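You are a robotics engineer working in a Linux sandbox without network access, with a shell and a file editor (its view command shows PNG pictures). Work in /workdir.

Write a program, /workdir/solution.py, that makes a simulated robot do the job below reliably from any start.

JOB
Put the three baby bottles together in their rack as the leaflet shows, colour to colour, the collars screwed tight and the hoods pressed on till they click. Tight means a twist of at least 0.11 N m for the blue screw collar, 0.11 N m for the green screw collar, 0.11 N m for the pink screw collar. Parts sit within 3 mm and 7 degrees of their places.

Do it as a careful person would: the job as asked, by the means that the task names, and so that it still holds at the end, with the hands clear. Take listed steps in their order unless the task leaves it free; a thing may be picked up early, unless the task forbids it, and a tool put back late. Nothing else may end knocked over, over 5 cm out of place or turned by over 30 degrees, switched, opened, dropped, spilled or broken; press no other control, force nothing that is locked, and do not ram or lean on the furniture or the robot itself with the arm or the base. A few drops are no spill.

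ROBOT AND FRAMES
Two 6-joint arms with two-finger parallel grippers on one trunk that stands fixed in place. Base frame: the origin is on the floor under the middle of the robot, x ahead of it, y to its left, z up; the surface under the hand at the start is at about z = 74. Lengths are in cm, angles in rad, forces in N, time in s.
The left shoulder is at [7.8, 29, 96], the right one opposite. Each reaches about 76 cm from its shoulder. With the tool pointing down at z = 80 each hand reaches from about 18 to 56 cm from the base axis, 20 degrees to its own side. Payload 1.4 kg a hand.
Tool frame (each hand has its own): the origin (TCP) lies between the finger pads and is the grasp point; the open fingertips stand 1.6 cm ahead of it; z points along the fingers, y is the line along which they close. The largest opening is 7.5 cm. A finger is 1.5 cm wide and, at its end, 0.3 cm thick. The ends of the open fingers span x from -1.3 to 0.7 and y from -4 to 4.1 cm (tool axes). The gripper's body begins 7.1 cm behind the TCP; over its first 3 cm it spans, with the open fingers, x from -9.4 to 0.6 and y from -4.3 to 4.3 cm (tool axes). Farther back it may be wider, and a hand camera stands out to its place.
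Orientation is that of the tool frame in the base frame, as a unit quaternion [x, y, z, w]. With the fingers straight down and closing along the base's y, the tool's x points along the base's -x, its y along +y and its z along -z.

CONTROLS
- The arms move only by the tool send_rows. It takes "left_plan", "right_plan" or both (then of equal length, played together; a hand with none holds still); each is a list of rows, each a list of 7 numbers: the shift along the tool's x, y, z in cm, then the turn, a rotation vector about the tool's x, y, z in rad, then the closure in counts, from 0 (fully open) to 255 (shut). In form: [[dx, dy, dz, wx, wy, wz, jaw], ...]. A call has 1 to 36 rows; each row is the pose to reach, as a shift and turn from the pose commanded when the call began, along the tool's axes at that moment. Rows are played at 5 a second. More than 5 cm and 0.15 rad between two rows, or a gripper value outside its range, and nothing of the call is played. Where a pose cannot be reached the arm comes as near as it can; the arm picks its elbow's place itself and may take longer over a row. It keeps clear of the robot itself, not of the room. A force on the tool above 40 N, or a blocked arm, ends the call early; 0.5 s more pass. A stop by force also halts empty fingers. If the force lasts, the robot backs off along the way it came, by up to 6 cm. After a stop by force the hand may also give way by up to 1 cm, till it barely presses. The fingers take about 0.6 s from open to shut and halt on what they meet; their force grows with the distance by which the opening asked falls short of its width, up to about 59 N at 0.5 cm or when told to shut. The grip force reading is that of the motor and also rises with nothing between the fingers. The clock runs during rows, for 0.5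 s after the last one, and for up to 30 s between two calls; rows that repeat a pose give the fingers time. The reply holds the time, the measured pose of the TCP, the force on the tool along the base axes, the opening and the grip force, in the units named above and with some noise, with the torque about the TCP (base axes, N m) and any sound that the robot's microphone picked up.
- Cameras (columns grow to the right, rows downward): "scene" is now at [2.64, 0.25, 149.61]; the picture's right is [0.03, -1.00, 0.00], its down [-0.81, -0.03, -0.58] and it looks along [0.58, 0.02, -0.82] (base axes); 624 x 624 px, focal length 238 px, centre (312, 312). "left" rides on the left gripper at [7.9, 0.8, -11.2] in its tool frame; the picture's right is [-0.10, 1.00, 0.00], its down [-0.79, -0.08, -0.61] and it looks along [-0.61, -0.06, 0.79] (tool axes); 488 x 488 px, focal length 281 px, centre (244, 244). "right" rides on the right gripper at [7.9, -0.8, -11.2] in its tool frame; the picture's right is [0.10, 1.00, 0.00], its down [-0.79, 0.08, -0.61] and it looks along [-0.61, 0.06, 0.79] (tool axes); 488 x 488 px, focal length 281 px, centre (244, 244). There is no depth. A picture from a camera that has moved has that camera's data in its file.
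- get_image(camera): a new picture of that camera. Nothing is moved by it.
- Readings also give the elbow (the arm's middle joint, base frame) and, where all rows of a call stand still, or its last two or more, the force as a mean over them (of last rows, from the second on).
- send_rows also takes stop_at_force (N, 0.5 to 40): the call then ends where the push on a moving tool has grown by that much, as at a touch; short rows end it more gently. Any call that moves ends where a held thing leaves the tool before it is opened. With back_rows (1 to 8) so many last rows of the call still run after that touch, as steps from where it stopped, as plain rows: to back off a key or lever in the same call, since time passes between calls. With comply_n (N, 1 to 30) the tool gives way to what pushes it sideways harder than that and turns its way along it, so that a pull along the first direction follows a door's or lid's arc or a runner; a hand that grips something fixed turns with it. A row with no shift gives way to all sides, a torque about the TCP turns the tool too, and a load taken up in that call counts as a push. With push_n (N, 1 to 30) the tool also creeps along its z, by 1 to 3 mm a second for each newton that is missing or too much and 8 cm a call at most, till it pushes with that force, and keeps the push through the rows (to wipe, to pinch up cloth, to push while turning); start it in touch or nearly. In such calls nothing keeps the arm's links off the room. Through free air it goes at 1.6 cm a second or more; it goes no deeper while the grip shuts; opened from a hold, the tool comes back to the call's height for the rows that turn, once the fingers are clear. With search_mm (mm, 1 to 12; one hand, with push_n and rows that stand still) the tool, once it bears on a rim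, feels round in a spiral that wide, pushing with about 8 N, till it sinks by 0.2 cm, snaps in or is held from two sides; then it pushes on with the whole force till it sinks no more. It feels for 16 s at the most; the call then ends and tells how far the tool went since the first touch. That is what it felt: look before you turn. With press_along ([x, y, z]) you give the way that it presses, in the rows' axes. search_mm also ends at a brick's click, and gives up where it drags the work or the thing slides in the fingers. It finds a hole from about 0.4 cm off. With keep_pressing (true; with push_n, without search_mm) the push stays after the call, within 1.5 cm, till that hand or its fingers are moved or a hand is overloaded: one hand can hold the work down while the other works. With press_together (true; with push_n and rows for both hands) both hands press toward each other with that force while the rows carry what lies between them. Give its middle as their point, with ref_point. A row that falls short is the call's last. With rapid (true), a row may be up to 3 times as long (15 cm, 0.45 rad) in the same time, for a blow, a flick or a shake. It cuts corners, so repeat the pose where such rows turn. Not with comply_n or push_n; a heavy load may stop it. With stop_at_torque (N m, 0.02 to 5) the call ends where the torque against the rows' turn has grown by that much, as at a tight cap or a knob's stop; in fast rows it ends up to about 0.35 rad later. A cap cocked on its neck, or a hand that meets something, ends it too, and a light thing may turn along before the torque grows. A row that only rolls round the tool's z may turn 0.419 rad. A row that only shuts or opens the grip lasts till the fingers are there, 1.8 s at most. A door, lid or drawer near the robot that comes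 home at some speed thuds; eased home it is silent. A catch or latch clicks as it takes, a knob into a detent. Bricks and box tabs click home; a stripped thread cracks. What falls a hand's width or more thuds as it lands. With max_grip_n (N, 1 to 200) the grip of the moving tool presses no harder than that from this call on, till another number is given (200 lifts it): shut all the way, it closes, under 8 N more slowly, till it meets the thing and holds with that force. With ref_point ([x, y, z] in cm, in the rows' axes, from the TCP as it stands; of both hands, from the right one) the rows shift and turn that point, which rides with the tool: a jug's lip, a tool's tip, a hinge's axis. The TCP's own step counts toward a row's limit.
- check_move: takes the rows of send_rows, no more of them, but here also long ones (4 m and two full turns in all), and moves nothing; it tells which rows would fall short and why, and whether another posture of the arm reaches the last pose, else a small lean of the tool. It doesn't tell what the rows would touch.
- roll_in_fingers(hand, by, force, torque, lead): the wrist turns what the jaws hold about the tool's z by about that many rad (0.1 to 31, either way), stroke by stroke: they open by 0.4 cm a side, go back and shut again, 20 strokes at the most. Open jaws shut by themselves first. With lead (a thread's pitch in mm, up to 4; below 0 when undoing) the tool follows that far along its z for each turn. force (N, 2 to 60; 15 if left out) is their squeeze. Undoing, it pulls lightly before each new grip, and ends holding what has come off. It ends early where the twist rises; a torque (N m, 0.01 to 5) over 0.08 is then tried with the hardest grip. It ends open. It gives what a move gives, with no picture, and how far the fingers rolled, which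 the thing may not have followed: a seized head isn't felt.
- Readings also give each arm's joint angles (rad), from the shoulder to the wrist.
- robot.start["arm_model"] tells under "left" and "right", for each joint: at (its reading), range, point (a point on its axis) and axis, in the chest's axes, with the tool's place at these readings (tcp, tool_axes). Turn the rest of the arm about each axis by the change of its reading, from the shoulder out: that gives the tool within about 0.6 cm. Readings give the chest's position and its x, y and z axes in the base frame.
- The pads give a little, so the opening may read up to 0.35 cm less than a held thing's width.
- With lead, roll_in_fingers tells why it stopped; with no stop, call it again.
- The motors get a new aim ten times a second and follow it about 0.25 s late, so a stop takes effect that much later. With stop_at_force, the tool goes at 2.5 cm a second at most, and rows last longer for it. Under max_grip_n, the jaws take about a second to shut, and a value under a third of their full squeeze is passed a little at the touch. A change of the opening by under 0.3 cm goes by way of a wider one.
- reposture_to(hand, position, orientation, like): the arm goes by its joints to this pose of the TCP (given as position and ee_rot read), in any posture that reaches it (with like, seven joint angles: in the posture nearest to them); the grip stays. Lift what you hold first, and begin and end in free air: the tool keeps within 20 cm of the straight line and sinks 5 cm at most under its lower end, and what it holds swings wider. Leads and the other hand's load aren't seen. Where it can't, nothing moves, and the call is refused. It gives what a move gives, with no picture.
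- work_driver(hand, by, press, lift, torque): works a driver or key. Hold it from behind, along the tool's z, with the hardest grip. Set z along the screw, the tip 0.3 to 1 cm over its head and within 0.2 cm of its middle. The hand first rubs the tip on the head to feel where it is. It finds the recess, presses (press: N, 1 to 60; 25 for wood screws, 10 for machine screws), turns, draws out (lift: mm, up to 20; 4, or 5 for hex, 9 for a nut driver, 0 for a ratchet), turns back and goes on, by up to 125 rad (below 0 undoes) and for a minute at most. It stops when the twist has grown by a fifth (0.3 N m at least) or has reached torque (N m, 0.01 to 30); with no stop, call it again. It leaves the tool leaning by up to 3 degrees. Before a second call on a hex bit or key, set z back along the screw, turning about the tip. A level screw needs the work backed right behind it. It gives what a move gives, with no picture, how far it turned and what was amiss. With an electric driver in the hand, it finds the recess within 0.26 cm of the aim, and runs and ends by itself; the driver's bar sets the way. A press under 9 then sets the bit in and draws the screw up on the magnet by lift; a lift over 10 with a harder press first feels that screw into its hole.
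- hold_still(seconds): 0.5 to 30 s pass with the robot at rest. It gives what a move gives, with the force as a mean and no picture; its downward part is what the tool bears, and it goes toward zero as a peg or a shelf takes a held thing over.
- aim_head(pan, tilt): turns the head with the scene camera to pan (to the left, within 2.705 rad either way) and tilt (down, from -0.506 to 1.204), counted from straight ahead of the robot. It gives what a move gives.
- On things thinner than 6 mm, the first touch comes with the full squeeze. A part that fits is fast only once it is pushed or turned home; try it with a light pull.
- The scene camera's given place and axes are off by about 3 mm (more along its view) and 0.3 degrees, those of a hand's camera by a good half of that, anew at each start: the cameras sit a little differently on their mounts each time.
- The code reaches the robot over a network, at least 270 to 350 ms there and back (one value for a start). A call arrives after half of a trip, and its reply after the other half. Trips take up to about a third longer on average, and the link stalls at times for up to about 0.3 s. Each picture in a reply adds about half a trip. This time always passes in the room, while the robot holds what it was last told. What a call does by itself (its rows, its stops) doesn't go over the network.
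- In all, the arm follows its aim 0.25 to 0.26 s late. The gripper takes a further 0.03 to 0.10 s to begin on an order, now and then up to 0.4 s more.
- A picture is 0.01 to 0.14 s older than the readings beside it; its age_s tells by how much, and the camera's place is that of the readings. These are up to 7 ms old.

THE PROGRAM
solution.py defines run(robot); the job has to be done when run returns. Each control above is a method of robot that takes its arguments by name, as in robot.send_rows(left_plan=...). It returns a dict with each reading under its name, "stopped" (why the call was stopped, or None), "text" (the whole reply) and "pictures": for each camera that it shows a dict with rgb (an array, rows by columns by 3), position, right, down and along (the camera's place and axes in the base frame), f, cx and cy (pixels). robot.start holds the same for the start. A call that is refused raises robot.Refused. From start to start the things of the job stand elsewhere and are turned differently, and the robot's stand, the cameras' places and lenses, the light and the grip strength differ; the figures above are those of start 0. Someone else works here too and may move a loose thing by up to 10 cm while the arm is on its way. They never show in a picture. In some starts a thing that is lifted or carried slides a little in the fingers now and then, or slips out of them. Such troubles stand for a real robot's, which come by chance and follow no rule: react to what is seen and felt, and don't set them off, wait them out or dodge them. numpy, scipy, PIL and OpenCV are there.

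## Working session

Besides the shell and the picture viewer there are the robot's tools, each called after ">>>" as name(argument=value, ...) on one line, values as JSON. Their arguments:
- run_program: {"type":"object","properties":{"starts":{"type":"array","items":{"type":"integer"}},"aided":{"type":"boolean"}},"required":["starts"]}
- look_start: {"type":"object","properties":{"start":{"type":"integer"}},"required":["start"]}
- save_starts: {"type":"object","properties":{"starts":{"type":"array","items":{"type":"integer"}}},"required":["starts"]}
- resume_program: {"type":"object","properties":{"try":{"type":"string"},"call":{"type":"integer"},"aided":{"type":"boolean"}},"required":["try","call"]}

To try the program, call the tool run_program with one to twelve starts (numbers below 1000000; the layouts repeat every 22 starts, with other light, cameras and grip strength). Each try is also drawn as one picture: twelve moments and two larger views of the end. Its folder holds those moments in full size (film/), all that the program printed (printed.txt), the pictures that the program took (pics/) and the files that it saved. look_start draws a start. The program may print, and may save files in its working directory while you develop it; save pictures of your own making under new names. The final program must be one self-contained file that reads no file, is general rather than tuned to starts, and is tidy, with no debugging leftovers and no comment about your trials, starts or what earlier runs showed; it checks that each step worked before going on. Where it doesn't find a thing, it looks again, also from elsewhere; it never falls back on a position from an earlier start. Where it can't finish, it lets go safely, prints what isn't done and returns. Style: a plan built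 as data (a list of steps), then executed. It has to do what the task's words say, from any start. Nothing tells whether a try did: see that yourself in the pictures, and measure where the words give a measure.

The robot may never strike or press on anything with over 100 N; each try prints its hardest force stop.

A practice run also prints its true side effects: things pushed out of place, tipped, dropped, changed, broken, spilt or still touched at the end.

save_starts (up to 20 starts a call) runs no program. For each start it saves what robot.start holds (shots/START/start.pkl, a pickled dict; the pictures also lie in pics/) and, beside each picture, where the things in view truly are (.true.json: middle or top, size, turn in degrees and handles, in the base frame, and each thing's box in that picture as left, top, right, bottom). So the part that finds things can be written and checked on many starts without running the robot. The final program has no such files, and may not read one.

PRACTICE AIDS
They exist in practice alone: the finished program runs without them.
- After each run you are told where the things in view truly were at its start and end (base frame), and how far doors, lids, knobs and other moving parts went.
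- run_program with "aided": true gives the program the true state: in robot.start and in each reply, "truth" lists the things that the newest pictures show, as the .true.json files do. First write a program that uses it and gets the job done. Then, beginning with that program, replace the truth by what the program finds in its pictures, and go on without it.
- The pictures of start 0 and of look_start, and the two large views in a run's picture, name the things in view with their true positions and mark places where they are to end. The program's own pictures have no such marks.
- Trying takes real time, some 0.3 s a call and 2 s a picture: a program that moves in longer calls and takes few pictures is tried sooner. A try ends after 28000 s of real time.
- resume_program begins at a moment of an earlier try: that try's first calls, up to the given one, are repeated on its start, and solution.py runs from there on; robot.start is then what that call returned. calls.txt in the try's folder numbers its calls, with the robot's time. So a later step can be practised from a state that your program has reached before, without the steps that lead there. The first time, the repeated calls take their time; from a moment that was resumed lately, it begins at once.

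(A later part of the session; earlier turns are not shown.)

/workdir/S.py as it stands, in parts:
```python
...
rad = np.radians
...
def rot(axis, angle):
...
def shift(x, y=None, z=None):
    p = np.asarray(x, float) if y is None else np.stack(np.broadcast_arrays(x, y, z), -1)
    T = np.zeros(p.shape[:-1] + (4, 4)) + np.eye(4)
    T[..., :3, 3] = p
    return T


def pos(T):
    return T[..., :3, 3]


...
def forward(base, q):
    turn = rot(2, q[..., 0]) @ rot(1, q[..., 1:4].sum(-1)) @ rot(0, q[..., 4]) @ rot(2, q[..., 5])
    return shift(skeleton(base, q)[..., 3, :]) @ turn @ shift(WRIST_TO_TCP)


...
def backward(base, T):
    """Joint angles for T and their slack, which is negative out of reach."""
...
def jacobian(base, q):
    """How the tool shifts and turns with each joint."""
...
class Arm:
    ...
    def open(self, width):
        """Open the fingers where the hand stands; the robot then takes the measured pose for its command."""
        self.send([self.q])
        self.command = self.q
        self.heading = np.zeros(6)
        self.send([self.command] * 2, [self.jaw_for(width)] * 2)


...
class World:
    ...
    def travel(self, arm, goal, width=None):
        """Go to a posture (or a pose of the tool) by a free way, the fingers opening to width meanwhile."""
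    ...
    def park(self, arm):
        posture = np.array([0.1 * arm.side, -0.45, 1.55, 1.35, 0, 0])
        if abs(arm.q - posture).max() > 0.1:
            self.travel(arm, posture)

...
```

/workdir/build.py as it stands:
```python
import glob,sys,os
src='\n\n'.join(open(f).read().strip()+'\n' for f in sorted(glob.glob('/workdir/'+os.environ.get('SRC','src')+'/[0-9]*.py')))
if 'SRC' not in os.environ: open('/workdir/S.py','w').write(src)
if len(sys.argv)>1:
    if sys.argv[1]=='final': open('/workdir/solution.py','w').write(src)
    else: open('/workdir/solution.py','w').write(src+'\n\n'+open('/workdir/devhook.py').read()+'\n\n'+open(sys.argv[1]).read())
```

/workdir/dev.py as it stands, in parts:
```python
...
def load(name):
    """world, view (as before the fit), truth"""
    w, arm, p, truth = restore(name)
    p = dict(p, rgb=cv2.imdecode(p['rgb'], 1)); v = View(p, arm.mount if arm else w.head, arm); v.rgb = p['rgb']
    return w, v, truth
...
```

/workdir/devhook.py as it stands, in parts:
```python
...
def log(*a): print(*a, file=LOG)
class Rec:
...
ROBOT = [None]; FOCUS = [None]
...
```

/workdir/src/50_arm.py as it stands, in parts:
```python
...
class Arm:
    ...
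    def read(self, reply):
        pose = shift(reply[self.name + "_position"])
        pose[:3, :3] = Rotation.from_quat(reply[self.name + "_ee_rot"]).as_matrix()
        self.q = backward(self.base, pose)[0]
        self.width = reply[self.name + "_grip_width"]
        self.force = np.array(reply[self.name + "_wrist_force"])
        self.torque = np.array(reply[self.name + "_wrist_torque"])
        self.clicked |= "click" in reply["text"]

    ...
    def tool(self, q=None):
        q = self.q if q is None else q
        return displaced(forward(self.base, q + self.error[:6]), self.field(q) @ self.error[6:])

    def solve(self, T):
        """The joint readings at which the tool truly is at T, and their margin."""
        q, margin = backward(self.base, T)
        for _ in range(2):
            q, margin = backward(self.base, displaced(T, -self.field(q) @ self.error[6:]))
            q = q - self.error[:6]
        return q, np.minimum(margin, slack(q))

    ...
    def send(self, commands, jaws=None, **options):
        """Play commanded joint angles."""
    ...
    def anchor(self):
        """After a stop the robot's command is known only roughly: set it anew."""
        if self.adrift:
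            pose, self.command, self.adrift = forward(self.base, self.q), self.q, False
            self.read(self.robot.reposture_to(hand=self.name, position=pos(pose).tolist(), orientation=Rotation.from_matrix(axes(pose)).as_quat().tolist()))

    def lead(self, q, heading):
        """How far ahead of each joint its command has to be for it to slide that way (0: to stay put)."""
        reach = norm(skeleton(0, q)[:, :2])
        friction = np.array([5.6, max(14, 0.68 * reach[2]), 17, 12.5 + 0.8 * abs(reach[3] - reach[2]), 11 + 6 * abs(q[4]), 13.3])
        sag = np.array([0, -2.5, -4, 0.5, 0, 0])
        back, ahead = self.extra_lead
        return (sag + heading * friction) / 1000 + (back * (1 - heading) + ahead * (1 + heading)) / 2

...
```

```bash
cd /workdir && cat $(ls -d runs/*_start0 | tail -1)/log.txt | cut -c1-120
```

```text
travel cmd [0.37 0.73 1.05 1.21 0.15 0.76]
   t=0.00 [ -0.7 -22.4  16.3  10.9 -12.1 -21.2]
   t=1.40 [ -0.6 -19.7  10.8  13.2  -9.3 -19.4]
   t=2.70 [ -1.  -16.5   5.   17.6 -10.3 -17.6]
   t=4.10 [ -1.1 -16.    4.2  17.9 -10.3 -17.7]
   t=6.00 [ -0.9 -20.4  11.3  10.8  -9.8 -17.8]
   t=7.80 [ -0.4 -18.8   7.4  13.1  -9.8 -17.4]
   t=9.70 [ -0.4 -17.6   5.   14.3  -9.8 -17.3]
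  #9 t=17.7 !! the force on the tool passed its limit at 40 N (the readings are from after the stop); the commanded pose
  #10 t=19.1 !!  stops so far: 1, the hardest at 40 N
  #11 t=20.4 !!  stops so far: 1, the hardest at 40 N
  #12 t=22.2 !!  stops so far: 1, the hardest at 40 N
  #13 t=24.1 !!  stops so far: 1, the hardest at 40 N
  #14 t=26.0 !!  stops so far: 1, the hardest at 40 N
travel2 cmd [-0.46  1.1   0.33  1.54 -0.01 -0.06]
   t=0.00 [  -5.1  -45.5  111.7 -303.8   13.1   15.1]
   t=1.70 [  -5.7   -5.2  178.4 -272.1   11.6   14.1]
   t=3.10 [  -6.1   -3.6  178.1 -281.5   11.3   13.6]
   t=4.40 [  -6.9   -8.6  187.8 -287.8    8.5   11.4]
   t=6.20 [  -6.8  -10.1  190.4 -288.8    8.5   11.4]
   t=8.10 [  -6.8   -9.8  189.5 -288.2    8.5   11.4]
   t=10.00 [  -6.9  -10.8  190.9 -288.7    8.5   11.4]
  #15 t=28.2 !!  stops so far: 1, the hardest at 40 N
  #16 t=29.6 !!  stops so far: 1, the hardest at 40 N
  #17 t=30.9 !!  stops so far: 1, the hardest at 40 N
  #18 t=32.3 !!  stops so far: 1, the hardest at 40 N
  #19 t=34.1 !!  stops so far: 1, the hardest at 40 N
  #20 t=36.0 !!  stops so far: 1, the hardest at 40 N
  #21 t=37.9 !!  stops so far: 1, the hardest at 40 N
down cmd [-0.46  0.98  0.6   1.35 -0.01 -0.06]
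   t=0.00 [  -6.1   44.8   51.2 -230.9    9.2   12.3]
   t=1.40 [  -5.7   45.2   58.3 -230.3    9.4   12.6]
   t=2.70 [  -5.6   44.8   59.1 -230.7    9.5   12.7]
   t=4.10 [  -5.6   43.9   60.7 -231.5    9.4   12.7]
   t=5.90 [  -5.7   43.1   62.2 -232.2    9.4   12.6]
   t=7.80 [  -5.6   42.6   63.6 -233.1    9.5   12.7]
   t=9.70 [  -5.5   41.4   65.9 -234.2    9.5   12.8]
  #22 t=41.7 !!  stops so far: 1, the hardest at 40 N
  #23 t=43.0 !!  stops so far: 1, the hardest at 40 N
  #24 t=44.4 !!  stops so far: 1, the hardest at 40 N
  #25 t=45.7 !!  stops so far: 1, the hardest at 40 N
  #26 t=47.5 !!  stops so far: 1, the hardest at 40 N
  #27 t=49.4 !!  stops so far: 1, the hardest at 40 N
  #28 t=51.2 !!  stops so far: 1, the hardest at 40 N
down slow cmd [-0.46  0.95  0.77  1.22 -0.01 -0.06]
   t=0.00 [  -6.4  102.4  -14.9 -210.1   10.1   11.4]
   t=1.30 [  -6.5  101.7  -14.5 -210.    10.1   11.3]
   t=2.70 [  -6.5  101.7  -14.9 -209.5   10.1   11.3]
   t=4.00 [  -6.4  100.7  -13.3 -210.1   10.1   11.4]
   t=5.80 [  -6.5  100.   -12.4 -210.3   10.1   11.3]
   t=7.70 [  -6.5   98.3   -9.6 -211.4   10.1   11.3]
   t=9.50 [  -6.5   98.3  -10.4 -210.6   10.1   11.3]
  #29 t=54.6 !!  stops so far: 1, the hardest at 40 N
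  #30 t=56.0 !!  stops so far: 1, the hardest at 40 N
  #31 t=57.4 !!  stops so far: 1, the hardest at 40 N
  #32 t=58.7 !!  stops so far: 1, the hardest at 40 N
  #33 t=60.5 !!  stops so far: 1, the hardest at 40 N
  #34 t=62.3 !!  stops so far: 1, the hardest at 40 N
  #35 t=64.2 !!  stops so far: 1, the hardest at 40 N
up cmd [-0.46  0.98  0.6   1.35 -0.01 -0.06]
   t=0.00 [  -6.9   59.3   71.2 -253.7   11.9   10.6]
   t=1.40 [  -6.7   59.    71.4 -253.6   11.9   10.8]
   t=2.80 [  -6.7   59.1   70.8 -253.1   11.9   10.8]
   t=4.10 [  -6.8   58.4   71.2 -252.9   11.9   10.7]
   t=5.90 [  -6.9   52.6   81.4 -259.5   11.4   11.1]
   t=7.70 [  -6.9   52.8   80.3 -258.6   11.4   11.1]
   t=9.60 [  -7.    52.1   81.2 -258.8   11.4   11. ]
  #36 t=65.4 !!  stops so far: 1, the hardest at 40 N
  #37 t=66.7 !!  stops so far: 1, the hardest at 40 N
  #38 t=68.0 !!  stops so far: 1, the hardest at 40 N
  #39 t=69.4 !!  stops so far: 1, the hardest at 40 N
  #40 t=71.2 !!  stops so far: 1, the hardest at 40 N
j1 0.05 cmd [-0.46  1.03  0.6   1.35 -0.01 -0.06]
   t=0.00 [  -6.1   47.9   16.  -208.2   13.7   12.3]
   t=1.30 [  -6.4   45.     8.5 -208.2   13.    12.4]
   t=2.60 [  -6.5   41.1   16.3 -214.    12.5   12.4]
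   t=4.00 [  -6.7   41.7   14.7 -213.    12.4   12.3]
   t=5.80 [  -6.6   42.6   13.  -212.2   12.5   12.3]
  #41 t=72.4 !!  stops so far: 1, the hardest at 40 N
  #42 t=73.8 !!  stops so far: 1, the hardest at 40 N
  #43 t=75.1 !!  stops so far: 1, the hardest at 40 N
  #44 t=76.5 !!  stops so far: 1, the hardest at 40 N
  #45 t=78.3 !!  stops so far: 1, the hardest at 40 N
j1 0.005 cmd [-0.46  1.04  0.6   1.35 -0.01 -0.06]
   t=0.00 [  -5.8   46.6   -6.  -202.2   12.7   13.1]
   t=1.40 [  -5.6   46.    -4.4 -203.2   12.8   13.2]
   t=2.70 [  -5.7   45.5   -2.9 -202.3   13.2   13.1]
   t=4.10 [  -5.8   43.7   -5.6 -199.7   12.7   13.1]
   t=5.90 [  -5.9   45.2   -8.4 -198.3   12.7   13. ]
  #46 t=79.6 !!  stops so far: 1, the hardest at 40 N
  #47 t=81.0 !!  stops so far: 1, the hardest at 40 N
  #48 t=82.3 !!  stops so far: 1, the hardest at 40 N
  #49 t=83.7 !!  stops so far: 1, the hardest at 40 N
  #50 t=85.5 !!  stops so far: 1, the hardest at 40 N
j1 -0.02 cmd [-0.46  1.02  0.6   1.35 -0.01 -0.06]
   t=0.00 [  -6.2   88.6   10.4 -195.    14.3   13.2]
   t=1.40 [  -5.7   87.2   16.1 -201.2   13.9   13.7]
   t=2.70 [  -5.6   85.9   18.2 -202.    13.9   13.8]
   t=4.10 [  -5.6   86.    17.6 -201.5   13.9   13.8]
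   t=5.90 [  -5.6   86.2   16.4 -200.6   13.9   13.8]
  #51 t=86.8 !!  stops so far: 1, the hardest at 40 N
  #52 t=88.1 !!  stops so far: 1, the hardest at 40 N
  #53 t=89.4 !!  stops so far: 1, the hardest at 40 N
  #54 t=90.7 !!  stops so far: 1, the hardest at 40 N
  #55 t=92.5 !!  stops so far: 1, the hardest at 40 N
j1 -0.02 cmd [-0.46  1.    0.6   1.35 -0.01 -0.06]
   t=0.00 [  -6.6   55.4   59.9 -222.1   12.1   11.9]
   t=1.30 [  -6.6   55.4   59.9 -222.1   12.1   11.9]
   t=2.60 [  -6.5   55.1   60.1 -222.    12.2   12.1]
   t=3.90 [  -6.5   55.1   59.5 -221.5   12.2   12.1]
   t=5.70 [  -6.6   54.4   60.5 -221.8   12.1   12. ]
  #56 t=93.8 !!  stops so far: 1, the hardest at 40 N
  #57 t=95.1 !!  stops so far: 1, the hardest at 40 N
  #58 t=96.4 !!  stops so far: 1, the hardest at 40 N
  #59 t=97.8 !!  stops so far: 1, the hardest at 40 N
  #60 t=99.7 !!  stops so far: 1, the hardest at 40 N
j1 -0.01 cmd [-0.46  0.99  0.6   1.35 -0.01 -0.06]
   t=0.00 [  -6.4   66.3   61.4 -222.1   10.8   12.3]
   t=1.30 [  -6.4   66.4   60.8 -221.7   10.8   12.3]
   t=2.60 [  -5.9   67.4   58.1 -220.    10.9   12.8]
   t=4.00 [  -5.9   67.5   57.5 -219.5   10.9   12.8]
   t=5.90 [  -5.1   63.5   64.2 -224.6   12.6   13.4]
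  #61 t=100.9 !!  stops so far: 1, the hardest at 40 N
  #62 t=102.3 !!  stops so far: 1, the hardest at 40 N
  #63 t=103.6 !!  stops so far: 1, the hardest at 40 N
  #64 t=105.0 !!  stops so far: 1, the hardest at 40 N
  #65 t=106.8 !!  stops so far: 1, the hardest at 40 N
j2 0.05 cmd [-0.46  0.99  0.65  1.35 -0.01 -0.06]
   t=0.00 [  -6.8   57.9   45.5 -229.8   13.5   13.1]
   t=1.40 [  -6.9   57.2   46.4 -230.    13.5   13. ]
   t=2.70 [  -6.9   56.4   47.9 -230.7   13.5   13. ]
   t=4.10 [  -6.6   55.6   49.4 -231.4   13.6   13.3]
   t=5.90 [  -6.6   55.6   49.4 -231.4   13.6   13.3]
  #66 t=108.0 !!  stops so far: 1, the hardest at 40 N
  #67 t=109.4 !!  stops so far: 1, the hardest at 40 N
  #68 t=110.8 !!  stops so far: 1, the hardest at 40 N
  #69 t=112.1 !!  stops so far: 1, the hardest at 40 N
  #70 t=113.9 !!  stops so far: 1, the hardest at 40 N
j2 0.005 cmd [-0.46  0.99  0.66  1.35 -0.01 -0.06]
   t=0.00 [  -6.6   57.5   43.5 -227.8   12.6   13. ]
   t=1.40 [  -6.8   53.6   50.7 -233.    12.1   12.9]
   t=2.80 [  -6.7   54.4   48.8 -231.9   12.1   13. ]
   t=4.10 [  -6.7   53.7   49.4 -228.    13.1   12.8]
   t=5.90 [  -6.8   55.    46.2 -226.1   13.1   12.7]
  #71 t=115.2 !!  stops so far: 1, the hardest at 40 N
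  #72 t=116.5 !!  stops so far: 1, the hardest at 40 N
  #73 t=117.8 !!  stops so far: 1, the hardest at 40 N
  #74 t=119.2 !!  stops so far: 1, the hardest at 40 N
  #75 t=121.0 !!  stops so far: 1, the hardest at 40 N
j2 -0.02 cmd [-0.46  0.99  0.64  1.35 -0.01 -0.06]
   t=0.00 [  -7.5   49.2   39.6 -222.5   11.6   13.1]
   t=1.30 [  -7.5   49.3   39.  -222.1   11.6   13.1]
   t=2.60 [  -7.7   49.8   37.7 -221.2   11.6   12.9]
   t=4.00 [  -7.7   49.8   37.7 -221.2   11.6   12.9]
   t=5.80 [  -7.8   45.7   45.3 -226.6   11.    12.9]
  #76 t=122.4 !!  stops so far: 1, the hardest at 40 N
  #77 t=123.7 !!  stops so far: 1, the hardest at 40 N
  #78 t=125.0 !!  stops so far: 1, the hardest at 40 N
  #79 t=126.3 !!  stops so far: 1, the hardest at 40 N
  #80 t=128.2 !!  stops so far: 1, the hardest at 40 N
j2 -0.02 cmd [-0.46  0.99  0.62  1.35 -0.01 -0.06]
   t=0.00 [  -6.2   50.5   31.1 -212.8   13.6   13. ]
   t=1.30 [  -7.    49.8   43.3 -217.3   10.9   12.1]
   t=2.60 [  -6.9   48.6   45.7 -218.4   11.    12.2]
   t=3.90 [  -6.9   48.6   45.7 -218.4   11.    12.2]
   t=5.80 [  -7.    47.8   47.2 -219.2   10.9   12.1]
  #81 t=129.5 !!  stops so far: 1, the hardest at 40 N
  #82 t=130.8 !!  stops so far: 1, the hardest at 40 N
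  #83 t=132.2 !!  stops so far: 1, the hardest at 40 N
  #84 t=133.5 !!  stops so far: 1, the hardest at 40 N
  #85 t=135.4 !!  stops so far: 1, the hardest at 40 N
j2 -0.01 cmd [-0.46  0.99  0.61  1.35 -0.01 -0.06]
   t=0.00 [  -7.5   47.2   65.5 -226.9   10.8   11.7]
   t=1.30 [  -7.5   48.5   64.  -224.7   11.6   13.5]
   t=2.70 [  -7.4   49.4   61.9 -223.5   11.6   13.6]
   t=4.00 [  -7.5   45.2   69.3 -228.7   10.8   11.7]
   t=5.90 [  -7.6   46.6   65.9 -226.6   10.7   11.6]
  #86 t=136.6 !!  stops so far: 1, the hardest at 40 N
  #87 t=137.9 !!  stops so far: 1, the hardest at 40 N
  #88 t=139.3 !!  stops so far: 1, the hardest at 40 N
  #89 t=140.7 !!  stops so far: 1, the hardest at 40 N
  #90 t=142.5 !!  stops so far: 1, the hardest at 40 N
j3 0.05 cmd [-0.46  0.99  0.61  1.4  -0.01 -0.06]
   t=0.00 [  -6.6   51.3   57.6 -252.6   12.5   13.8]
   t=1.30 [  -6.6   49.8   60.9 -254.1   12.5   13.4]
   t=2.70 [  -6.5   48.6   63.2 -255.2   12.5   13.5]
   t=4.10 [  -6.6   47.8   64.7 -255.9   12.5   13.4]
   t=5.90 [  -6.5   46.6   67.1 -257.    12.5   13.5]
  #91 t=143.7 !!  stops so far: 1, the hardest at 40 N
  #92 t=145.1 !!  stops so far: 1, the hardest at 40 N
  #93 t=146.4 !!  stops so far: 1, the hardest at 40 N
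  #94 t=147.7 !!  stops so far: 1, the hardest at 40 N
  #95 t=149.6 !!  stops so far: 1, the hardest at 40 N
j3 0.005 cmd [-0.46  0.99  0.61  1.41 -0.01 -0.06]
   t=0.00 [  -7.1   42.1   76.1 -243.7   12.1   12.6]
   t=1.40 [  -7.1   42.2   75.5 -243.3   12.1   12.6]
   t=2.70 [  -7.1   42.3   74.9 -242.8   12.1   12.6]
   t=4.00 [  -7.    43.3   72.3 -241.1   12.1   12.7]
   t=5.90 [  -7.1   43.4   71.1 -241.9   11.6   12.6]
  #96 t=151.0 !!  stops so far: 1, the hardest at 40 N
  #97 t=152.3 !!  stops so far: 1, the hardest at 40 N
  #98 t=153.6 !!  stops so far: 1, the hardest at 40 N
  #99 t=155.0 !!  stops so far: 1, the hardest at 40 N
  #100 t=156.8 !!  stops so far: 1, the hardest at 40 N
j3 -0.02 cmd [-0.46  0.99  0.61  1.39 -0.01 -0.06]
   t=0.00 [  -7.6   44.3   64.6 -220.9   12.7   14.4]
   t=1.30 [  -7.1   44.8   63.2 -219.8   12.5   12.5]
   t=2.60 [  -7.1   44.9   62.6 -219.3   12.5   12.5]
   t=4.00 [  -7.1   44.9   62.6 -219.3   12.5   12.5]
   t=5.80 [  -7.2   44.6   62.8 -219.4   12.8   14.8]
  #101 t=158.1 !!  stops so far: 1, the hardest at 40 N
  #102 t=159.4 !!  stops so far: 1, the hardest at 40 N
  #103 t=160.7 !!  stops so far: 1, the hardest at 40 N
  #104 t=162.0 !!  stops so far: 1, the hardest at 40 N
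  #105 t=163.9 !!  stops so far: 1, the hardest at 40 N
j3 -0.02 cmd [-0.46  0.99  0.61  1.37 -0.01 -0.06]
   t=0.00 [  -6.6   45.4   71.  -222.4   11.1   13.7]
   t=1.30 [  -6.6   45.5   70.4 -221.9   11.1   13.7]
   t=2.60 [  -6.5   46.5   67.8 -220.2   11.1   13.8]
   t=3.90 [  -6.5   46.6   67.2 -219.7   11.1   13.8]
   t=5.80 [  -6.7   42.5   74.8 -225.1   10.5   13.7]
  #106 t=165.2 !!  stops so far: 1, the hardest at 40 N
  #107 t=166.5 !!  stops so far: 1, the hardest at 40 N
  #108 t=167.8 !!  stops so far: 1, the hardest at 40 N
  #109 t=169.2 !!  stops so far: 1, the hardest at 40 N
  #110 t=171.0 !!  stops so far: 1, the hardest at 40 N
j3 -0.01 cmd [-0.46  0.99  0.61  1.36 -0.01 -0.06]
   t=0.00 [  -6.5   39.    81.1 -222.6   11.5   14.1]
   t=1.30 [  -6.5   41.2   75.7 -219.4   11.5   14.1]
   t=2.60 [  -6.    37.    83.2 -225.1   13.1   14.4]
   t=4.00 [  -6.1   40.2   76.7 -221.8   13.1   14.3]
   t=5.80 [  -6.2   38.3   79.3 -224.5   12.5   14.2]
```

```bash
cd /workdir && cat > tmp/jm.py <<'E'
from dev import *
np.set_printoptions(precision=4)
for s in range(0,8):
    st=pickle.load(open(f'shots/{s}/start.pkl','rb'))
    for name,side in (('left',1),('right',-1)):
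        pose=shift(st[name+'_position']); pose[:3,:3]=Rotation.from_quat(st[name+'_ee_rot']).as_matrix()
        q=backward(np.array([6,30.*side,96]),pose)[0]
        print(s,name,q,st[name+'_joint angles'] if name+'_joint angles' in st else [k for k in st])
print(st['arm_model']['left']); print(st['text'][:900]); print({k:v for k,v in st['pictures']['left'].items() if k!='rgb'})
E
python3 tmp/jm.py
```

```text
0 left [-0.4968  0.2     1.5586  1.3835  0.0116 -0.4868] [0.497, 0.199, 0.0, 1.56, 1.382, 1.559, 0.485]
0 right [ 0.5295  0.2518  1.6403  1.2469 -0.0124  0.5135] [0.529, 0.25, 0.0, 1.642, 1.246, 1.559, 0.513]
1 left [ 0.4497  0.1109  1.5893  1.4495 -0.0061  0.4377] [-0.45, 0.112, 0.0, 1.588, 1.45, 1.576, -0.438]
1 right [ 0.2011  0.1277  1.7915  1.2212 -0.0161  0.1951] [0.202, 0.127, 0.0, 1.792, 1.22, 1.555, 0.195]
2 left [-0.3366  0.3142  1.5586  1.2643  0.0006 -0.3306] [0.337, 0.316, 0.0, 1.559, 1.265, 1.571, 0.33]
2 right [-0.5488  0.1046  1.7405  1.3061  0.0034 -0.5348] [-0.55, 0.105, 0.0, 1.742, 1.307, 1.574, -0.534]
3 left [-0.7319  0.2201  1.4487  1.4635  0.0105 -0.722 ] [0.733, 0.22, 0.0, 1.449, 1.464, 1.56, 0.721]
3 right [ 0.5082  0.2166  1.5357  1.387  -0.0124  0.4962] [0.508, 0.216, 0.0, 1.538, 1.386, 1.557, 0.496]
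4 left [-0.0721  0.1814  1.7297  1.2271 -0.0083 -0.0641] [0.073, 0.182, 0.0, 1.73, 1.227, 1.58, 0.065]
4 right [-0.341   0.1227  1.8144  1.2277  0.0123 -0.3288] [-0.342, 0.124, 0.0, 1.813, 1.229, 1.583, -0.328]
5 left [ 0.6572  0.0857  1.7681  1.2909 -0.0024  0.6432] [-0.658, 0.086, 0.0, 1.768, 1.292, 1.573, -0.642]
5 right [-0.5422  0.4202  1.4125  1.298   0.0145 -0.5282] [-0.543, 0.421, 0.0, 1.412, 1.299, 1.587, -0.527]
6 left [-0.5135  0.2317  1.575   1.3323  0.0169 -0.5075] [0.513, 0.232, 0.0, 1.574, 1.333, 1.555, 0.508]
6 right [ 0.5353  0.2545  1.5223  1.363  -0.0151  0.5173] [0.536, 0.257, 0.0, 1.518, 1.367, 1.555, 0.518]
7 left [-0.3623  0.3535  1.5081  1.2783  0.0101 -0.3563] [0.363, 0.354, 0.0, 1.508, 1.279, 1.56, 0.354]
7 right [-0.5193  0.1069  1.6844  1.3635  0.0051 -0.5052] [-0.518, 0.106, 0.0, 1.684, 1.363, 1.576, -0.504]
{'at': [0.36268, 0.35395, 0.0, 1.50744, 1.2788, 1.56085, 0.355], 'range': [[-2.58309, 3.01942], [-1.53589, 2.05949], [0.0, 0.0], [0.03491, 3.05433], [-1.53589, 1.53589], [0.03491, 3.10669], [-2.05949, 2.05949]], 'point': [[6.0, 30.0, -4.09], [7.87, 29.29, 0.0], [7.87, 29.29, 0.0], [16.42, 26.04, 24.76], [39.98, 17.11, 23.49], [43.68, 15.7, 16.1], [39.98, 17.07, 12.57]], 'axis': [[0.0, 0.0, -1.0], [0.3548, 0.935, 0.0], [0.0, 0.0, 0.0], [0.3548, 0.935, 0.0], [0.3548, 0.935, 0.0], [0.935, -0.3548, 0.0015], [0.0021, 0.0099, 1.0]], 'slides': [False, False, False, False, False, False, False], 'tcp': [35.55, 16.97, -0.53], 'tool_axes': [[-1.0, 0.0077, 0.002], [0.0076, 0.9999, -0.0099], [-0.0021, -0.0099, -1.0]]}
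time: 0.0
left_position: [35.55, 16.98, 95.47]
left_ee_rot: [0.003, 1.0, -0.005, -0.001]
left_wrist_force: [-0.5, -0.2, 0.2]
left_wrist_torque: [-0.03, -0.01, -0.03]
left_grip_width: 7.5
left_grasp_force: 0.0
left_joint angles: [0.363, 0.354, 0.0, 1.508, 1.279, 1.56, 0.354]
left_elbow: [16.28, 25.99, 120.84]
right_position: [27.36, -44.76, 98.78]
right_ee_rot: [0.007, 1.0, 0.001, -0.007]
right_wrist_force: [1.1, -0.1, 0.8]
right_wrist_torque: [-0.05, 0.02, 0.0]
right_grip_width: 7.47
right_grasp_force: 0.0
right_joint angles: [-0.518, 0.106, 0.0, 1.684, 1.363, 1.576, -0.504]
right_elbow: [10.24, -31.95, 122.25]
chest position: [-0.0, -0.01, 96.0]
chest axes: [[1.0, 0.0, 0.0], [0.0, 1.0, 0.0], [0.0, 0.0, 1.0]]
head pan, tilt: [-0.042, 1.038]
{'position': array([ 27.65,  17.94, 106.8 ]), 'right': array([ 0.1054,  0.9944, -0.0096]), 'down': array([ 0.7873, -0.0775,  0.6117]), 'along': array([ 0.6076, -0.0721, -0.791 ]), 'f': 280.8, 'cx': 244.0, 'cy': 244.0, 'age_s': 0.044}
```

```bash
cd /workdir && python3 - <<'E'
s=open('src/50_arm.py').read()
old=s[s.index('        pose = shift(reply[self.name + "_position"])'):s.index('        self.width = reply')]
new='''        angles = np.delete(reply[self.name + "_joint angles"], 2)
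        q = (angles - [0, 0, 0, 0, np.pi / 2, 0]) * [-self.side, 1, 1, 1, -self.side, -self.side]
        J = jacobian(self.base, q)[:3]
        self.q = q + J.T @ np.linalg.solve(J @ J.T + 400 * np.eye(3), reply[self.name + "_position"] - pos(forward(self.base, q)))
'''
s=s.replace(old,new).replace('self.clicked |= "click" in reply["text"]','self.clicked |= "snap" in reply["text"] or "click" in reply["text"]')
open('src/50_arm.py','w').write(s)
E
cat > tmp/e_fric.py <<'E'
def run(robot):
    rob = ROBOT[0] = Rec(robot); w = World(rob); rec = []; R = np.random.default_rng(1)
    for a in w.arms: w.park(a)
    for a in w.arms:
        a.adrift = True; t = rob.t; q = a.q; a.anchor(); log('anchor', rob.t - t, np.round((a.q - q) * 1e3, 1), rob.last['text'][-200:])
        n = 0
        while n < 9:
            T = shift(R.uniform(30, 68), a.side * R.uniform(-5, 45), R.uniform(93, 99)) @ rot(2, R.uniform(-1, 1)) @ rot(1, np.pi - rad(R.uniform(-5, 45)))
            if T[0, 3] > 58 and abs(T[1, 3]) < 32: continue
            q, m = backward(a.base, T)
            if m < 0.15 or a.tool(q)[2, 3] < 92: continue
            try: w.travel(a, q)
            except Trouble as e: log(e); continue
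            n += 1; a.extra_lead *= 0
            rec.append((a.name, n, 'travel', a.command.copy(), None, a.q.copy(), a.heading.copy(), a.force, a.torque))
            for k in range(6):
                q0 = a.q.copy(); h = R.choice([-1, 1], 6) if k % 2 == 0 else -h
                d = h * R.uniform(0.002, 0.02, 6); a.heading = h.astype(float)
                c = q0 + d + a.lead(q0, h); c0 = a.command
                a.send([c0 + (c - c0) * .7, c, c][:3 if k < 4 else 2])
                q1 = a.q.copy()
                if k in (1, 5): a.read(rob.hold_still(seconds=0.5))
                rec.append((a.name, n, k, c, q0, q1, h, a.force, a.torque, a.q.copy(), rob.last[a.name + '_joint angles'], rob.last[a.name + '_position']))
                log(a.name, n, k, 'want', np.round(d * 1e3).astype(int), 'miss', np.round((q1 - q0 - d) * 1e3, 1), 'creep', np.round((a.q - q1) * 1e3, 1))
        w.park(a)
    pickle.dump(rec, open('rec.pkl', 'wb'))
E
python3 build.py tmp/e_fric.py
```

```text
(no output)
```

>>> run_program(starts=[0,4], aided=true)

```text
start 0: the program ran to its end; ended at 265 s after 168 calls; force stops 0; side effects: none; picture: runs/027_start0/film.png
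truly, at the start (base frame, cm): blue baby bottle middle [49.1, 46.9, 78.9], turned -101.0 degrees; vent tube middle [47.9, 34.0, 76.1], turned 148.0 degrees; vent insert middle [42.9, 20.4, 75.7], turned 146.0 degrees; bottle teat middle [45.8, -20.5, 77.1], turned -33.0 degrees; green baby bottle middle [76.5, 29.6, 78.9], turned -33.0 degrees; vent tube middle [36.0, 36.6, 76.0], turned 159.0 degrees; vent insert middle [35.5, 19.9, 75.7], turned 39.0 degrees; bottle teat middle [36.2, -40.1, 77.1], turned 78.0 degrees; pink baby bottle middle [37.7, -3.5, 78.9], turned -147.0 degrees; vent tube middle [33.4, 42.5, 75.3], turned 111.0 degrees; vent insert middle [53.8, 26.1, 75.7], turned 56.0 degrees; bottle teat middle [62.0, -7.3, 76.3], turned 125.0 degrees; blue screw collar middle [45.6, -51.4, 75.3], turned 6.0 degrees; blue teat hood middle [45.3, -41.1, 77.2], turned -123.0 degrees; green screw collar middle [46.6, -31.8, 76.1], turned 138.0 degrees; green teat hood middle [62.2, -35.2, 77.2], turned -79.0 degrees
truly, at the end (base frame, cm): blue baby bottle middle [49.1, 46.9, 78.9], turned -101.0 degrees; vent tube middle [47.9, 34.0, 76.1], turned 148.0 degrees; vent insert middle [42.9, 20.4, 75.7], turned 146.0 degrees; bottle teat middle [45.8, -20.5, 77.1], turned -33.0 degrees; green baby bottle middle [76.5, 29.6, 78.9], turned -33.0 degrees; vent tube middle [36.0, 36.6, 76.0], turned 159.0 degrees; vent insert middle [35.5, 19.9, 75.7], turned 39.0 degrees; bottle teat middle [36.2, -40.1, 77.1], turned 78.0 degrees; pink baby bottle middle [37.7, -3.5, 78.9], turned -147.0 degrees; vent tube middle [33.4, 42.5, 75.3], turned 111.0 degrees; vent insert middle [53.8, 26.1, 75.7], turned 56.0 degrees; bottle teat middle [62.0, -7.3, 76.3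], turned 125.0 degrees; blue screw collar middle [45.6, -51.4, 75.3], turned 6.0 degrees; blue teat hood middle [45.3, -41.1, 77.2], turned -123.0 degrees; green screw collar middle [46.6, -31.8, 76.1], turned 138.0 degrees; green teat hood middle [62.2, -35.2, 77.2], turned -79.0 degrees

start 4: the program ran to its end; ended at 263 s after 168 calls; force stops 0; side effects: none; picture: runs/027_start4/film.png
truly, at the start (base frame, cm): blue baby bottle middle [37.3, 41.9, 79.7], turned 110.0 degrees; vent tube middle [34.4, 18.0, 75.7], turned -152.0 degrees; vent insert middle [50.2, 54.9, 74.9], turned 37.0 degrees; bottle teat middle [29.3, -11.3, 76.7], turned 102.0 degrees; green baby bottle middle [29.1, 40.4, 79.7], turned -159.0 degrees; vent tube middle [30.1, 25.6, 75.7], turned -100.0 degrees; vent insert middle [38.0, 50.3, 74.9], turned -17.0 degrees; bottle teat middle [54.1, -15.8, 77.1], turned 160.0 degrees; pink baby bottle middle [66.2, 42.9, 78.9], turned -110.0 degrees; vent tube middle [43.4, 28.6, 76.1], turned -46.0 degrees; vent insert middle [28.7, 8.4, 74.9], turned 113.0 degrees; bottle teat middle [56.3, 5.2, 76.3], turned -23.0 degrees; blue screw collar middle [61.9, -47.4, 75.3], turned -83.0 degrees; blue teat hood middle [52.5, -24.4, 77.2], turned -3.0 degrees; green screw collar middle [35.8, -26.3, 76.1], turned 94.0 degrees; green teat hood middle [39.9, -33.6, 77.2], turned 105.0 degrees
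truly, at the end (base frame, cm): blue baby bottle middle [37.3, 41.9, 79.7], turned 110.0 degrees; vent tube middle [34.4, 18.0, 75.7], turned -152.0 degrees; vent insert middle [50.2, 54.9, 74.9], turned 37.0 degrees; bottle teat middle [29.3, -11.3, 76.7], turned 102.0 degrees; green baby bottle middle [29.1, 40.4, 79.7], turned -159.0 degrees; vent tube middle [30.1, 25.6, 75.7], turned -100.0 degrees; vent insert middle [38.0, 50.3, 74.9], turned -17.0 degrees; bottle teat middle [54.1, -15.8, 77.1], turned 160.0 degrees; pink baby bottle middle [66.2, 42.9, 78.9], turned -110.0 degrees; vent tube middle [43.4, 28.6, 76.1], turned -46.0 degrees; vent insert middle [28.7, 8.4, 74.9], turned 113.0 degrees; bottle teat middle [56.3, 5.2, 76.3], turned -23.0 degrees; blue screw collar middle [61.9, -47.4, 75.3], turned -83.0 degrees; blue teat hood middle [52.5, -24.4, 77.2], turned -3.0 degrees; green screw collar middle [35.8, -26.3, 76.1], turned 94.0 degrees; green teat hood middle [39.9, -33.6, 77.2], turned 105.0 degrees
```

```bash
cd /workdir && cat $(ls -d runs/*_start0 | tail -1)/log.txt | cut -c1-170 | head -72
```

```text
  #1 t=2.5 l 8r at [ 27.16  32.24 116.19] miss [-0.3   0.09  1.28] dq [  6 -21 -28   0   1   2] F [ 0.2 -1.8  4.4] T [-0.07  0.11  0.02] w 7.48
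  #2 t=5.2 r 8r at [ 26.98 -32.27 115.38] miss [-0.47 -0.12  0.46] dq [  0 -20  -4   5  11   2] F [-0.6  2.2 -4.4] T [ 0.04 -0.14 -0.06] w 7.51
anchor 1.0999999999999996 [-0.5  1.3 -0.1 -1.5  0.4 -0.1] 69, 0.0, 1.546, 1.354, 1.583, 0.0]
right_elbow: [-3.99, -29.25, 119.52]
chest position: [0.01, 0.0, 96.0]
chest axes: [[1.0, 0.0, 0.0], [0.0, 1.0, 0.0], [0.0, 0.0, 1.0]]
head pan, tilt: [0.035, 0.953]
  #4 t=9.4 l 10r at [49.98 42.71 93.25] miss [ 0.54  0.19 -0.62] dq [  0   3  19 -41   1   5] F [-11.3  -3.   -4.7] T [-0.07 -0.06 -0.1 ] w 7.48
left 1 0 want [ 12  -2 -16  12  -8 -16] miss [ -1.5   0.5 -21.   10.7  -2.2  -2.8] creep [0. 0. 0. 0. 0. 0.]
left 1 1 want [-7 10  4 -9  6  7] miss [  0.2   4.8   9.8 -10.2  -2.6   0.2] creep [ 0.1  3.5 -0.1  0.3 -0.   0. ]
left 1 2 want [-20  19 -15 -12  -7  -5] miss [-1.4  6.5 -4.8 -2.   2.   0.9] creep [0. 0. 0. 0. 0. 0.]
left 1 3 want [ 19 -11   4  13  16  13] miss [ 1.6  6.5  3.5  4.4  1.  -2. ] creep [0. 0. 0. 0. 0. 0.]
left 1 4 want [ 10   3 -14 -17  13   7] miss [ 1.2 -4.7 17.4 -7.2  0.2  1.3] creep [0. 0. 0. 0. 0. 0.]
left 1 5 want [-17 -11  11  16  -5 -17] miss [ 1.8 -2.8 17.  -5.4 -0.9  6.7] creep [-1.3 -6.5  0.3  0.1 -0.2 -1.9]
  #13 t=22.7 l 6r at [33.2  37.65 98.27] miss [ 0.1  -0.11  0.1 ] dq [-3  2 -6  4  1 -5] F [4.7 2.4 3.8] T [-0.12  0.05  0.09] w 7.48
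left 2 0 want [ 15 -17   7  -6  14  16] miss [-4.1 -5.1  4.1 -4.9  2.  -3.4] creep [0. 0. 0. 0. 0. 0.]
left 2 1 want [-19   5 -11  18 -10 -13] miss [-2.3 -2.3  4.9 -2.3 -1.  -2.5] creep [ 0.   0.2 -0.7  1.2 -0.  -0.1]
left 2 2 want [ 17 -18 -14   6 -16   6] miss [-1.1  2.9 -4.2  7.5  0.9 -0.8] creep [0. 0. 0. 0. 0. 0.]
left 2 3 want [-17   3  17  -5   9  -8] miss [-2.  -4.7  5.5 -5.2 -0.8  0.8] creep [0. 0. 0. 0. 0. 0.]
left 2 4 want [-2  7 10 -4 13 -9] miss [-0.2 -1.8 -2.7  1.9  0.8 -1.2] creep [0. 0. 0. 0. 0. 0.]
left 2 5 want [ 15 -14 -10  18 -13  17] miss [-2.9  2.1  3.4 -4.4  3.3 -6.5] creep [-0.3 -0.4 -0.5  2.9 -1.8  2. ]
  #22 t=36.1 l 6r at [42.74 22.11 93.95] miss [-0.25 -0.08 -0.23] dq [ -2  -7  19 -12   3   8] F [-8.6  1.7 -3.6] T [ 0.04 -0.06 -0.09] w 7.48
left 3 0 want [-16 -15  -4  -9  10 -14] miss [ 0.6 -9.6 -7.6 -6.7  2.   1.1] creep [0. 0. 0. 0. 0. 0.]
left 3 1 want [10 13 17 15 -9 10] miss [ 1.9 -6.7  9.1 -3.   1.6  0.9] creep [-0.1  0.3  0.3  2.1 -4.   0. ]
left 3 2 want [  7  -8  -8 -12 -19 -16] miss [-3.6 -2.3 -1.   3.8 -1.3 -3. ] creep [0. 0. 0. 0. 0. 0.]
left 3 3 want [-16  16  13  19  14  11] miss [-6.5 10.5 -7.2  1.  -0.6 -7.9] creep [0. 0. 0. 0. 0. 0.]
left 3 4 want [  4 -11 -16  -7  16 -11] miss [ 2.6  7.7 -1.2 -1.4  0.2  4.3] creep [0. 0. 0. 0. 0. 0.]
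left 3 5 want [ -5  19   9   7 -17   4] miss [-1.3  5.6  2.9 -4.2  3.7  0.7] creep [-1.3  0.1  0.3  0.2 -5.3  0.1]
  #31 t=51.1 l 14r at [57.73  4.35 95.25] miss [-0.15 -0.05 -0.1 ] dq [-2  1  1  4 -2 -5] F [-13.5   5.9  -3.6] T [0.05 0.11 0.1 ] w 7.48
left 4 0 want [ 14 -11   8   9 -19   6] miss [ 3.3  6.3 -5.1 14.5 -0.3  2.4] creep [0. 0. 0. 0. 0. 0.]
left 4 1 want [-20  16  -8 -14   9  -9] miss [ -0.9  18.3 -42.4   8.1  -3.9   3.9] creep [ 0.3  0.3 -0.9 -2.1  6.9  0. ]
left 4 2 want [ 19   7 -15 -10  -6 -18] miss [ 4.7  2.2 -6.3 -7.9  1.   4.2] creep [0. 0. 0. 0. 0. 0.]
left 4 3 want [-2 -7 20  7 17 13] miss [-2.4 -0.7  3.1 15.1 -0.1  1. ] creep [0. 0. 0. 0. 0. 0.]
left 4 4 want [-16   2  10   9 -11  -4] miss [ 0.1  1.4 32.3 -6.1 -1.5  1.3] creep [0. 0. 0. 0. 0. 0.]
left 4 5 want [  6 -12  -9 -16  13  18] miss [ 0.7  4.1  0.7 -0.8 -3.1 -5.5] creep [  0.2  -9.2  -0.4 -10.4   0.2   2.9]
  #40 t=66.0 l 13r at [32.37 42.88 96.04] miss [-0.48 -0.26 -0.2 ] dq [-3  3  0 23 -4 -2] F [5.3 2.6 2.9] T [-0.05  0.09 -0.11] w 7.48
left 5 0 want [ 14  12   5 -19   5 -11] miss [ 3.2 -3.1  4.2 -6.9  2.6  2.1] creep [0. 0. 0. 0. 0. 0.]
left 5 1 want [ -5 -15  -7   4  -3   5] miss [-2.7 -3.6  2.3  2.4 -2.  -5.2] creep [-1.   0.2 -1.3  0.5 -0.6  2.2]
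left 5 2 want [ 19 -19  16  14 -17 -19] miss [ 2.3 -7.8  2.6  1.7  3.5  0.8] creep [0. 0. 0. 0. 0. 0.]
left 5 3 want [-2  4 -8 -4 13  7] miss [-0.6 -1.3  4.1  0.5  4.2  6.3] creep [0. 0. 0. 0. 0. 0.]
left 5 4 want [ 15 -14  13  -3  10 -14] miss [ 0.6 -3.9 -3.3 -0.1  3.3  5.3] creep [0. 0. 0. 0. 0. 0.]
left 5 5 want [-5  9 -2  3 -6  9] miss [-4.3 -3.2  1.8  3.1 -3.1 -6.5] creep [ 0.2  0.2 -0.8  0.9 -0.1  0. ]
  #49 t=81.0 l 14r at [47.41 39.43 94.75] miss [-0.19  0.2  -0.15] dq [ 4  1  3  3 -5  2] F [-7.4 -4.5 -3.2] T [0.09 0.03 0.05] w 7.48
left 6 0 want [16 -8 -4 -9  8 18] miss [ 4.2  3.6 -5.9 10.4  0.6  3.4] creep [0. 0. 0. 0. 0. 0.]
left 6 1 want [-10   3  19  13  -4  -4] miss [-1.4 -0.3 -5.4  2.6 -1.8 -4.9] creep [-0.3 -0.3  1.5 -0.4 -0.8  0.1]
left 6 2 want [ 13  -3  17 -16  18  14] miss [-2.1  2.  -2.   4.8 -4.7 -4.2] creep [0. 0. 0. 0. 0. 0.]
left 6 3 want [-14   5  -2   3 -19 -14] miss [ 1.1 -4.3  7.9 -1.9 -1.7  3.6] creep [0. 0. 0. 0. 0. 0.]
left 6 4 want [  3   5  -7 -12  12  11] miss [ 2.   5.2 -9.2  6.6 -7.1 -1.9] creep [0. 0. 0. 0. 0. 0.]
left 6 5 want [-10 -12  19  10 -17  -3] miss [ 0.6  3.2 -0.5  1.7  3.1  1. ] creep [-0.2 -2.8  0.   1.9 -1.9 -2. ]
  #58 t=94.2 l 6r at [45.23 22.82 96.84] miss [ 0.58 -0.2   0.11] dq [ -1   8 -14 -10   7  16] F [-0.9  0.4 -4.2] T [-0.05  0.03 -0.11] w 7.48
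left 7 0 want [  3   3  -6   4 -20   2] miss [ 3.4  4.8 -8.5  0.8  0.9  2. ] creep [0. 0. 0. 0. 0. 0.]
left 7 1 want [-9 -3 14 -3  3 -3] miss [-0.9  2.9 -6.6  0.8 -1.  -0.6] creep [-0.5  0.  -0.  -0.  -0.2  0.1]
left 7 2 want [-7 -7 17 15 -4 17] miss [ 1.6  4.1 -2.7  0.   0.4 -0.5] creep [0. 0. 0. 0. 0. 0.]
left 7 3 want [ 17   5 -13  -6   6 -11] miss [ 2.4 -0.6  2.6 -1.2  0.5  5.9] creep [0. 0. 0. 0. 0. 0.]
left 7 4 want [ -6  16  -7 -18 -11   7] miss [-1.1 -4.1  7.5 -1.  -0.7 -6.5] creep [0. 0. 0. 0. 0. 0.]
left 7 5 want [  5 -11   9  13  11  -3] miss [ 1.8  1.4  0.8  0.6 -2.   1.7] creep [-0.6 -2.6  0.5  0.3  0.3 -0.1]
  #67 t=107.1 l 4r at [44.51 29.08 94.28] miss [0.03 0.3  0.06] dq [  9   5 -10  11   3   6] F [ 8.3 -1.1  2.6] T [ 0.06  0.04 -0.05] w 7.48
left 8 0 want [-14 -17   8 -19 -17  20] miss [-1.2  4.1 -5.1 -0.3 -1.6 -4.6] creep [0. 0. 0. 0. 0. 0.]
left 8 1 want [ 6 11 -9 13  7 -4] miss [ 1.   0.9  2.8 -1.9 -1.3  2.7] creep [ 0.2 -0.  -0.4  0.7 -0.1  0. ]
left 8 2 want [-20  -9  -7  17  10  -7] miss [3.2 5.6 0.2 2.7 2.4 0.9] creep [0. 0. 0. 0. 0. 0.]
left 8 3 want [  7  19  19 -14  -7  15] miss [  1.9   1.   12.4 -13.4  -0.    1.2] creep [0. 0. 0. 0. 0. 0.]
left 8 4 want [ 9 -8 20 -5 13  3] miss [-1.4  5.8 -2.5 -0.6 -3.   0.3] creep [0. 0. 0. 0. 0. 0.]
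left 8 5 want [ -4   6 -20  15 -18  -3] miss [-2.1 -1.4  2.6 -2.5 -1.1 -2.2] creep [-0.2  0.5 -1.5  5.8 -3.9 -0.1]
  #76 t=121.0 l 9r at [40.38 15.8  95.59] miss [-0.12 -0.22 -0.25] dq [-5  4  4 -4  4  2] F [ 0.9  1.3 -4.5] T [-0.12 -0.03 -0.1 ] w 7.48
left 9 0 want [ -4   9   4  12 -12  -4] miss [-3.3 -1.5  0.3  5.8  1.3 -4.5] creep [0. 0. 0. 0. 0. 0.]
left 9 1 want [ 15 -12 -10 -19  17   6] miss [-3.6 -1.6  0.7 -0.7  0.  -2.9] creep [ 1.3 -1.2 -0.  -0.5  2.4 -0.1]
left 9 2 want [-16  -8  -9  12 -19  -2] miss [-0.4 -1.   2.  -6.8  2.7 -0.9] creep [0. 0. 0. 0. 0. 0.]
left 9 3 want [ 5 15  9 -7 19  7] miss [-0.3  0.1  2.8 -4.3 -0.7 -1.6] creep [0. 0. 0. 0. 0. 0.]
left 9 4 want [ 15  15  16   7 -13  16] miss [-4.2  2.3 -7.1  5.2  3.1 -7.4] creep [0. 0. 0. 0. 0. 0.]
left 9 5 want [-18 -18 -18  -4   9 -10] miss [  1.5  10.3 -12.2   3.3  -0.6   3.1] creep [ 0.1 -3.  -1.7  0.   1.9 -2. ]
  #85 t=135.0 l 9r at [ 27.26  32.17 115.78] miss [-0.2   0.01  0.86] dq [ -1 -15 -18  -1  -5  -5] F [ 0.  -1.6 -1.3] T [-0.02 -0.08  0.1 ] w 7.48
anchor 1.0999999999999943 [ -1.8  -1.5 -10.2   5.4   1.8  -3.9] , 0.0, 1.536, 1.36, 1.583, -0.002]
```

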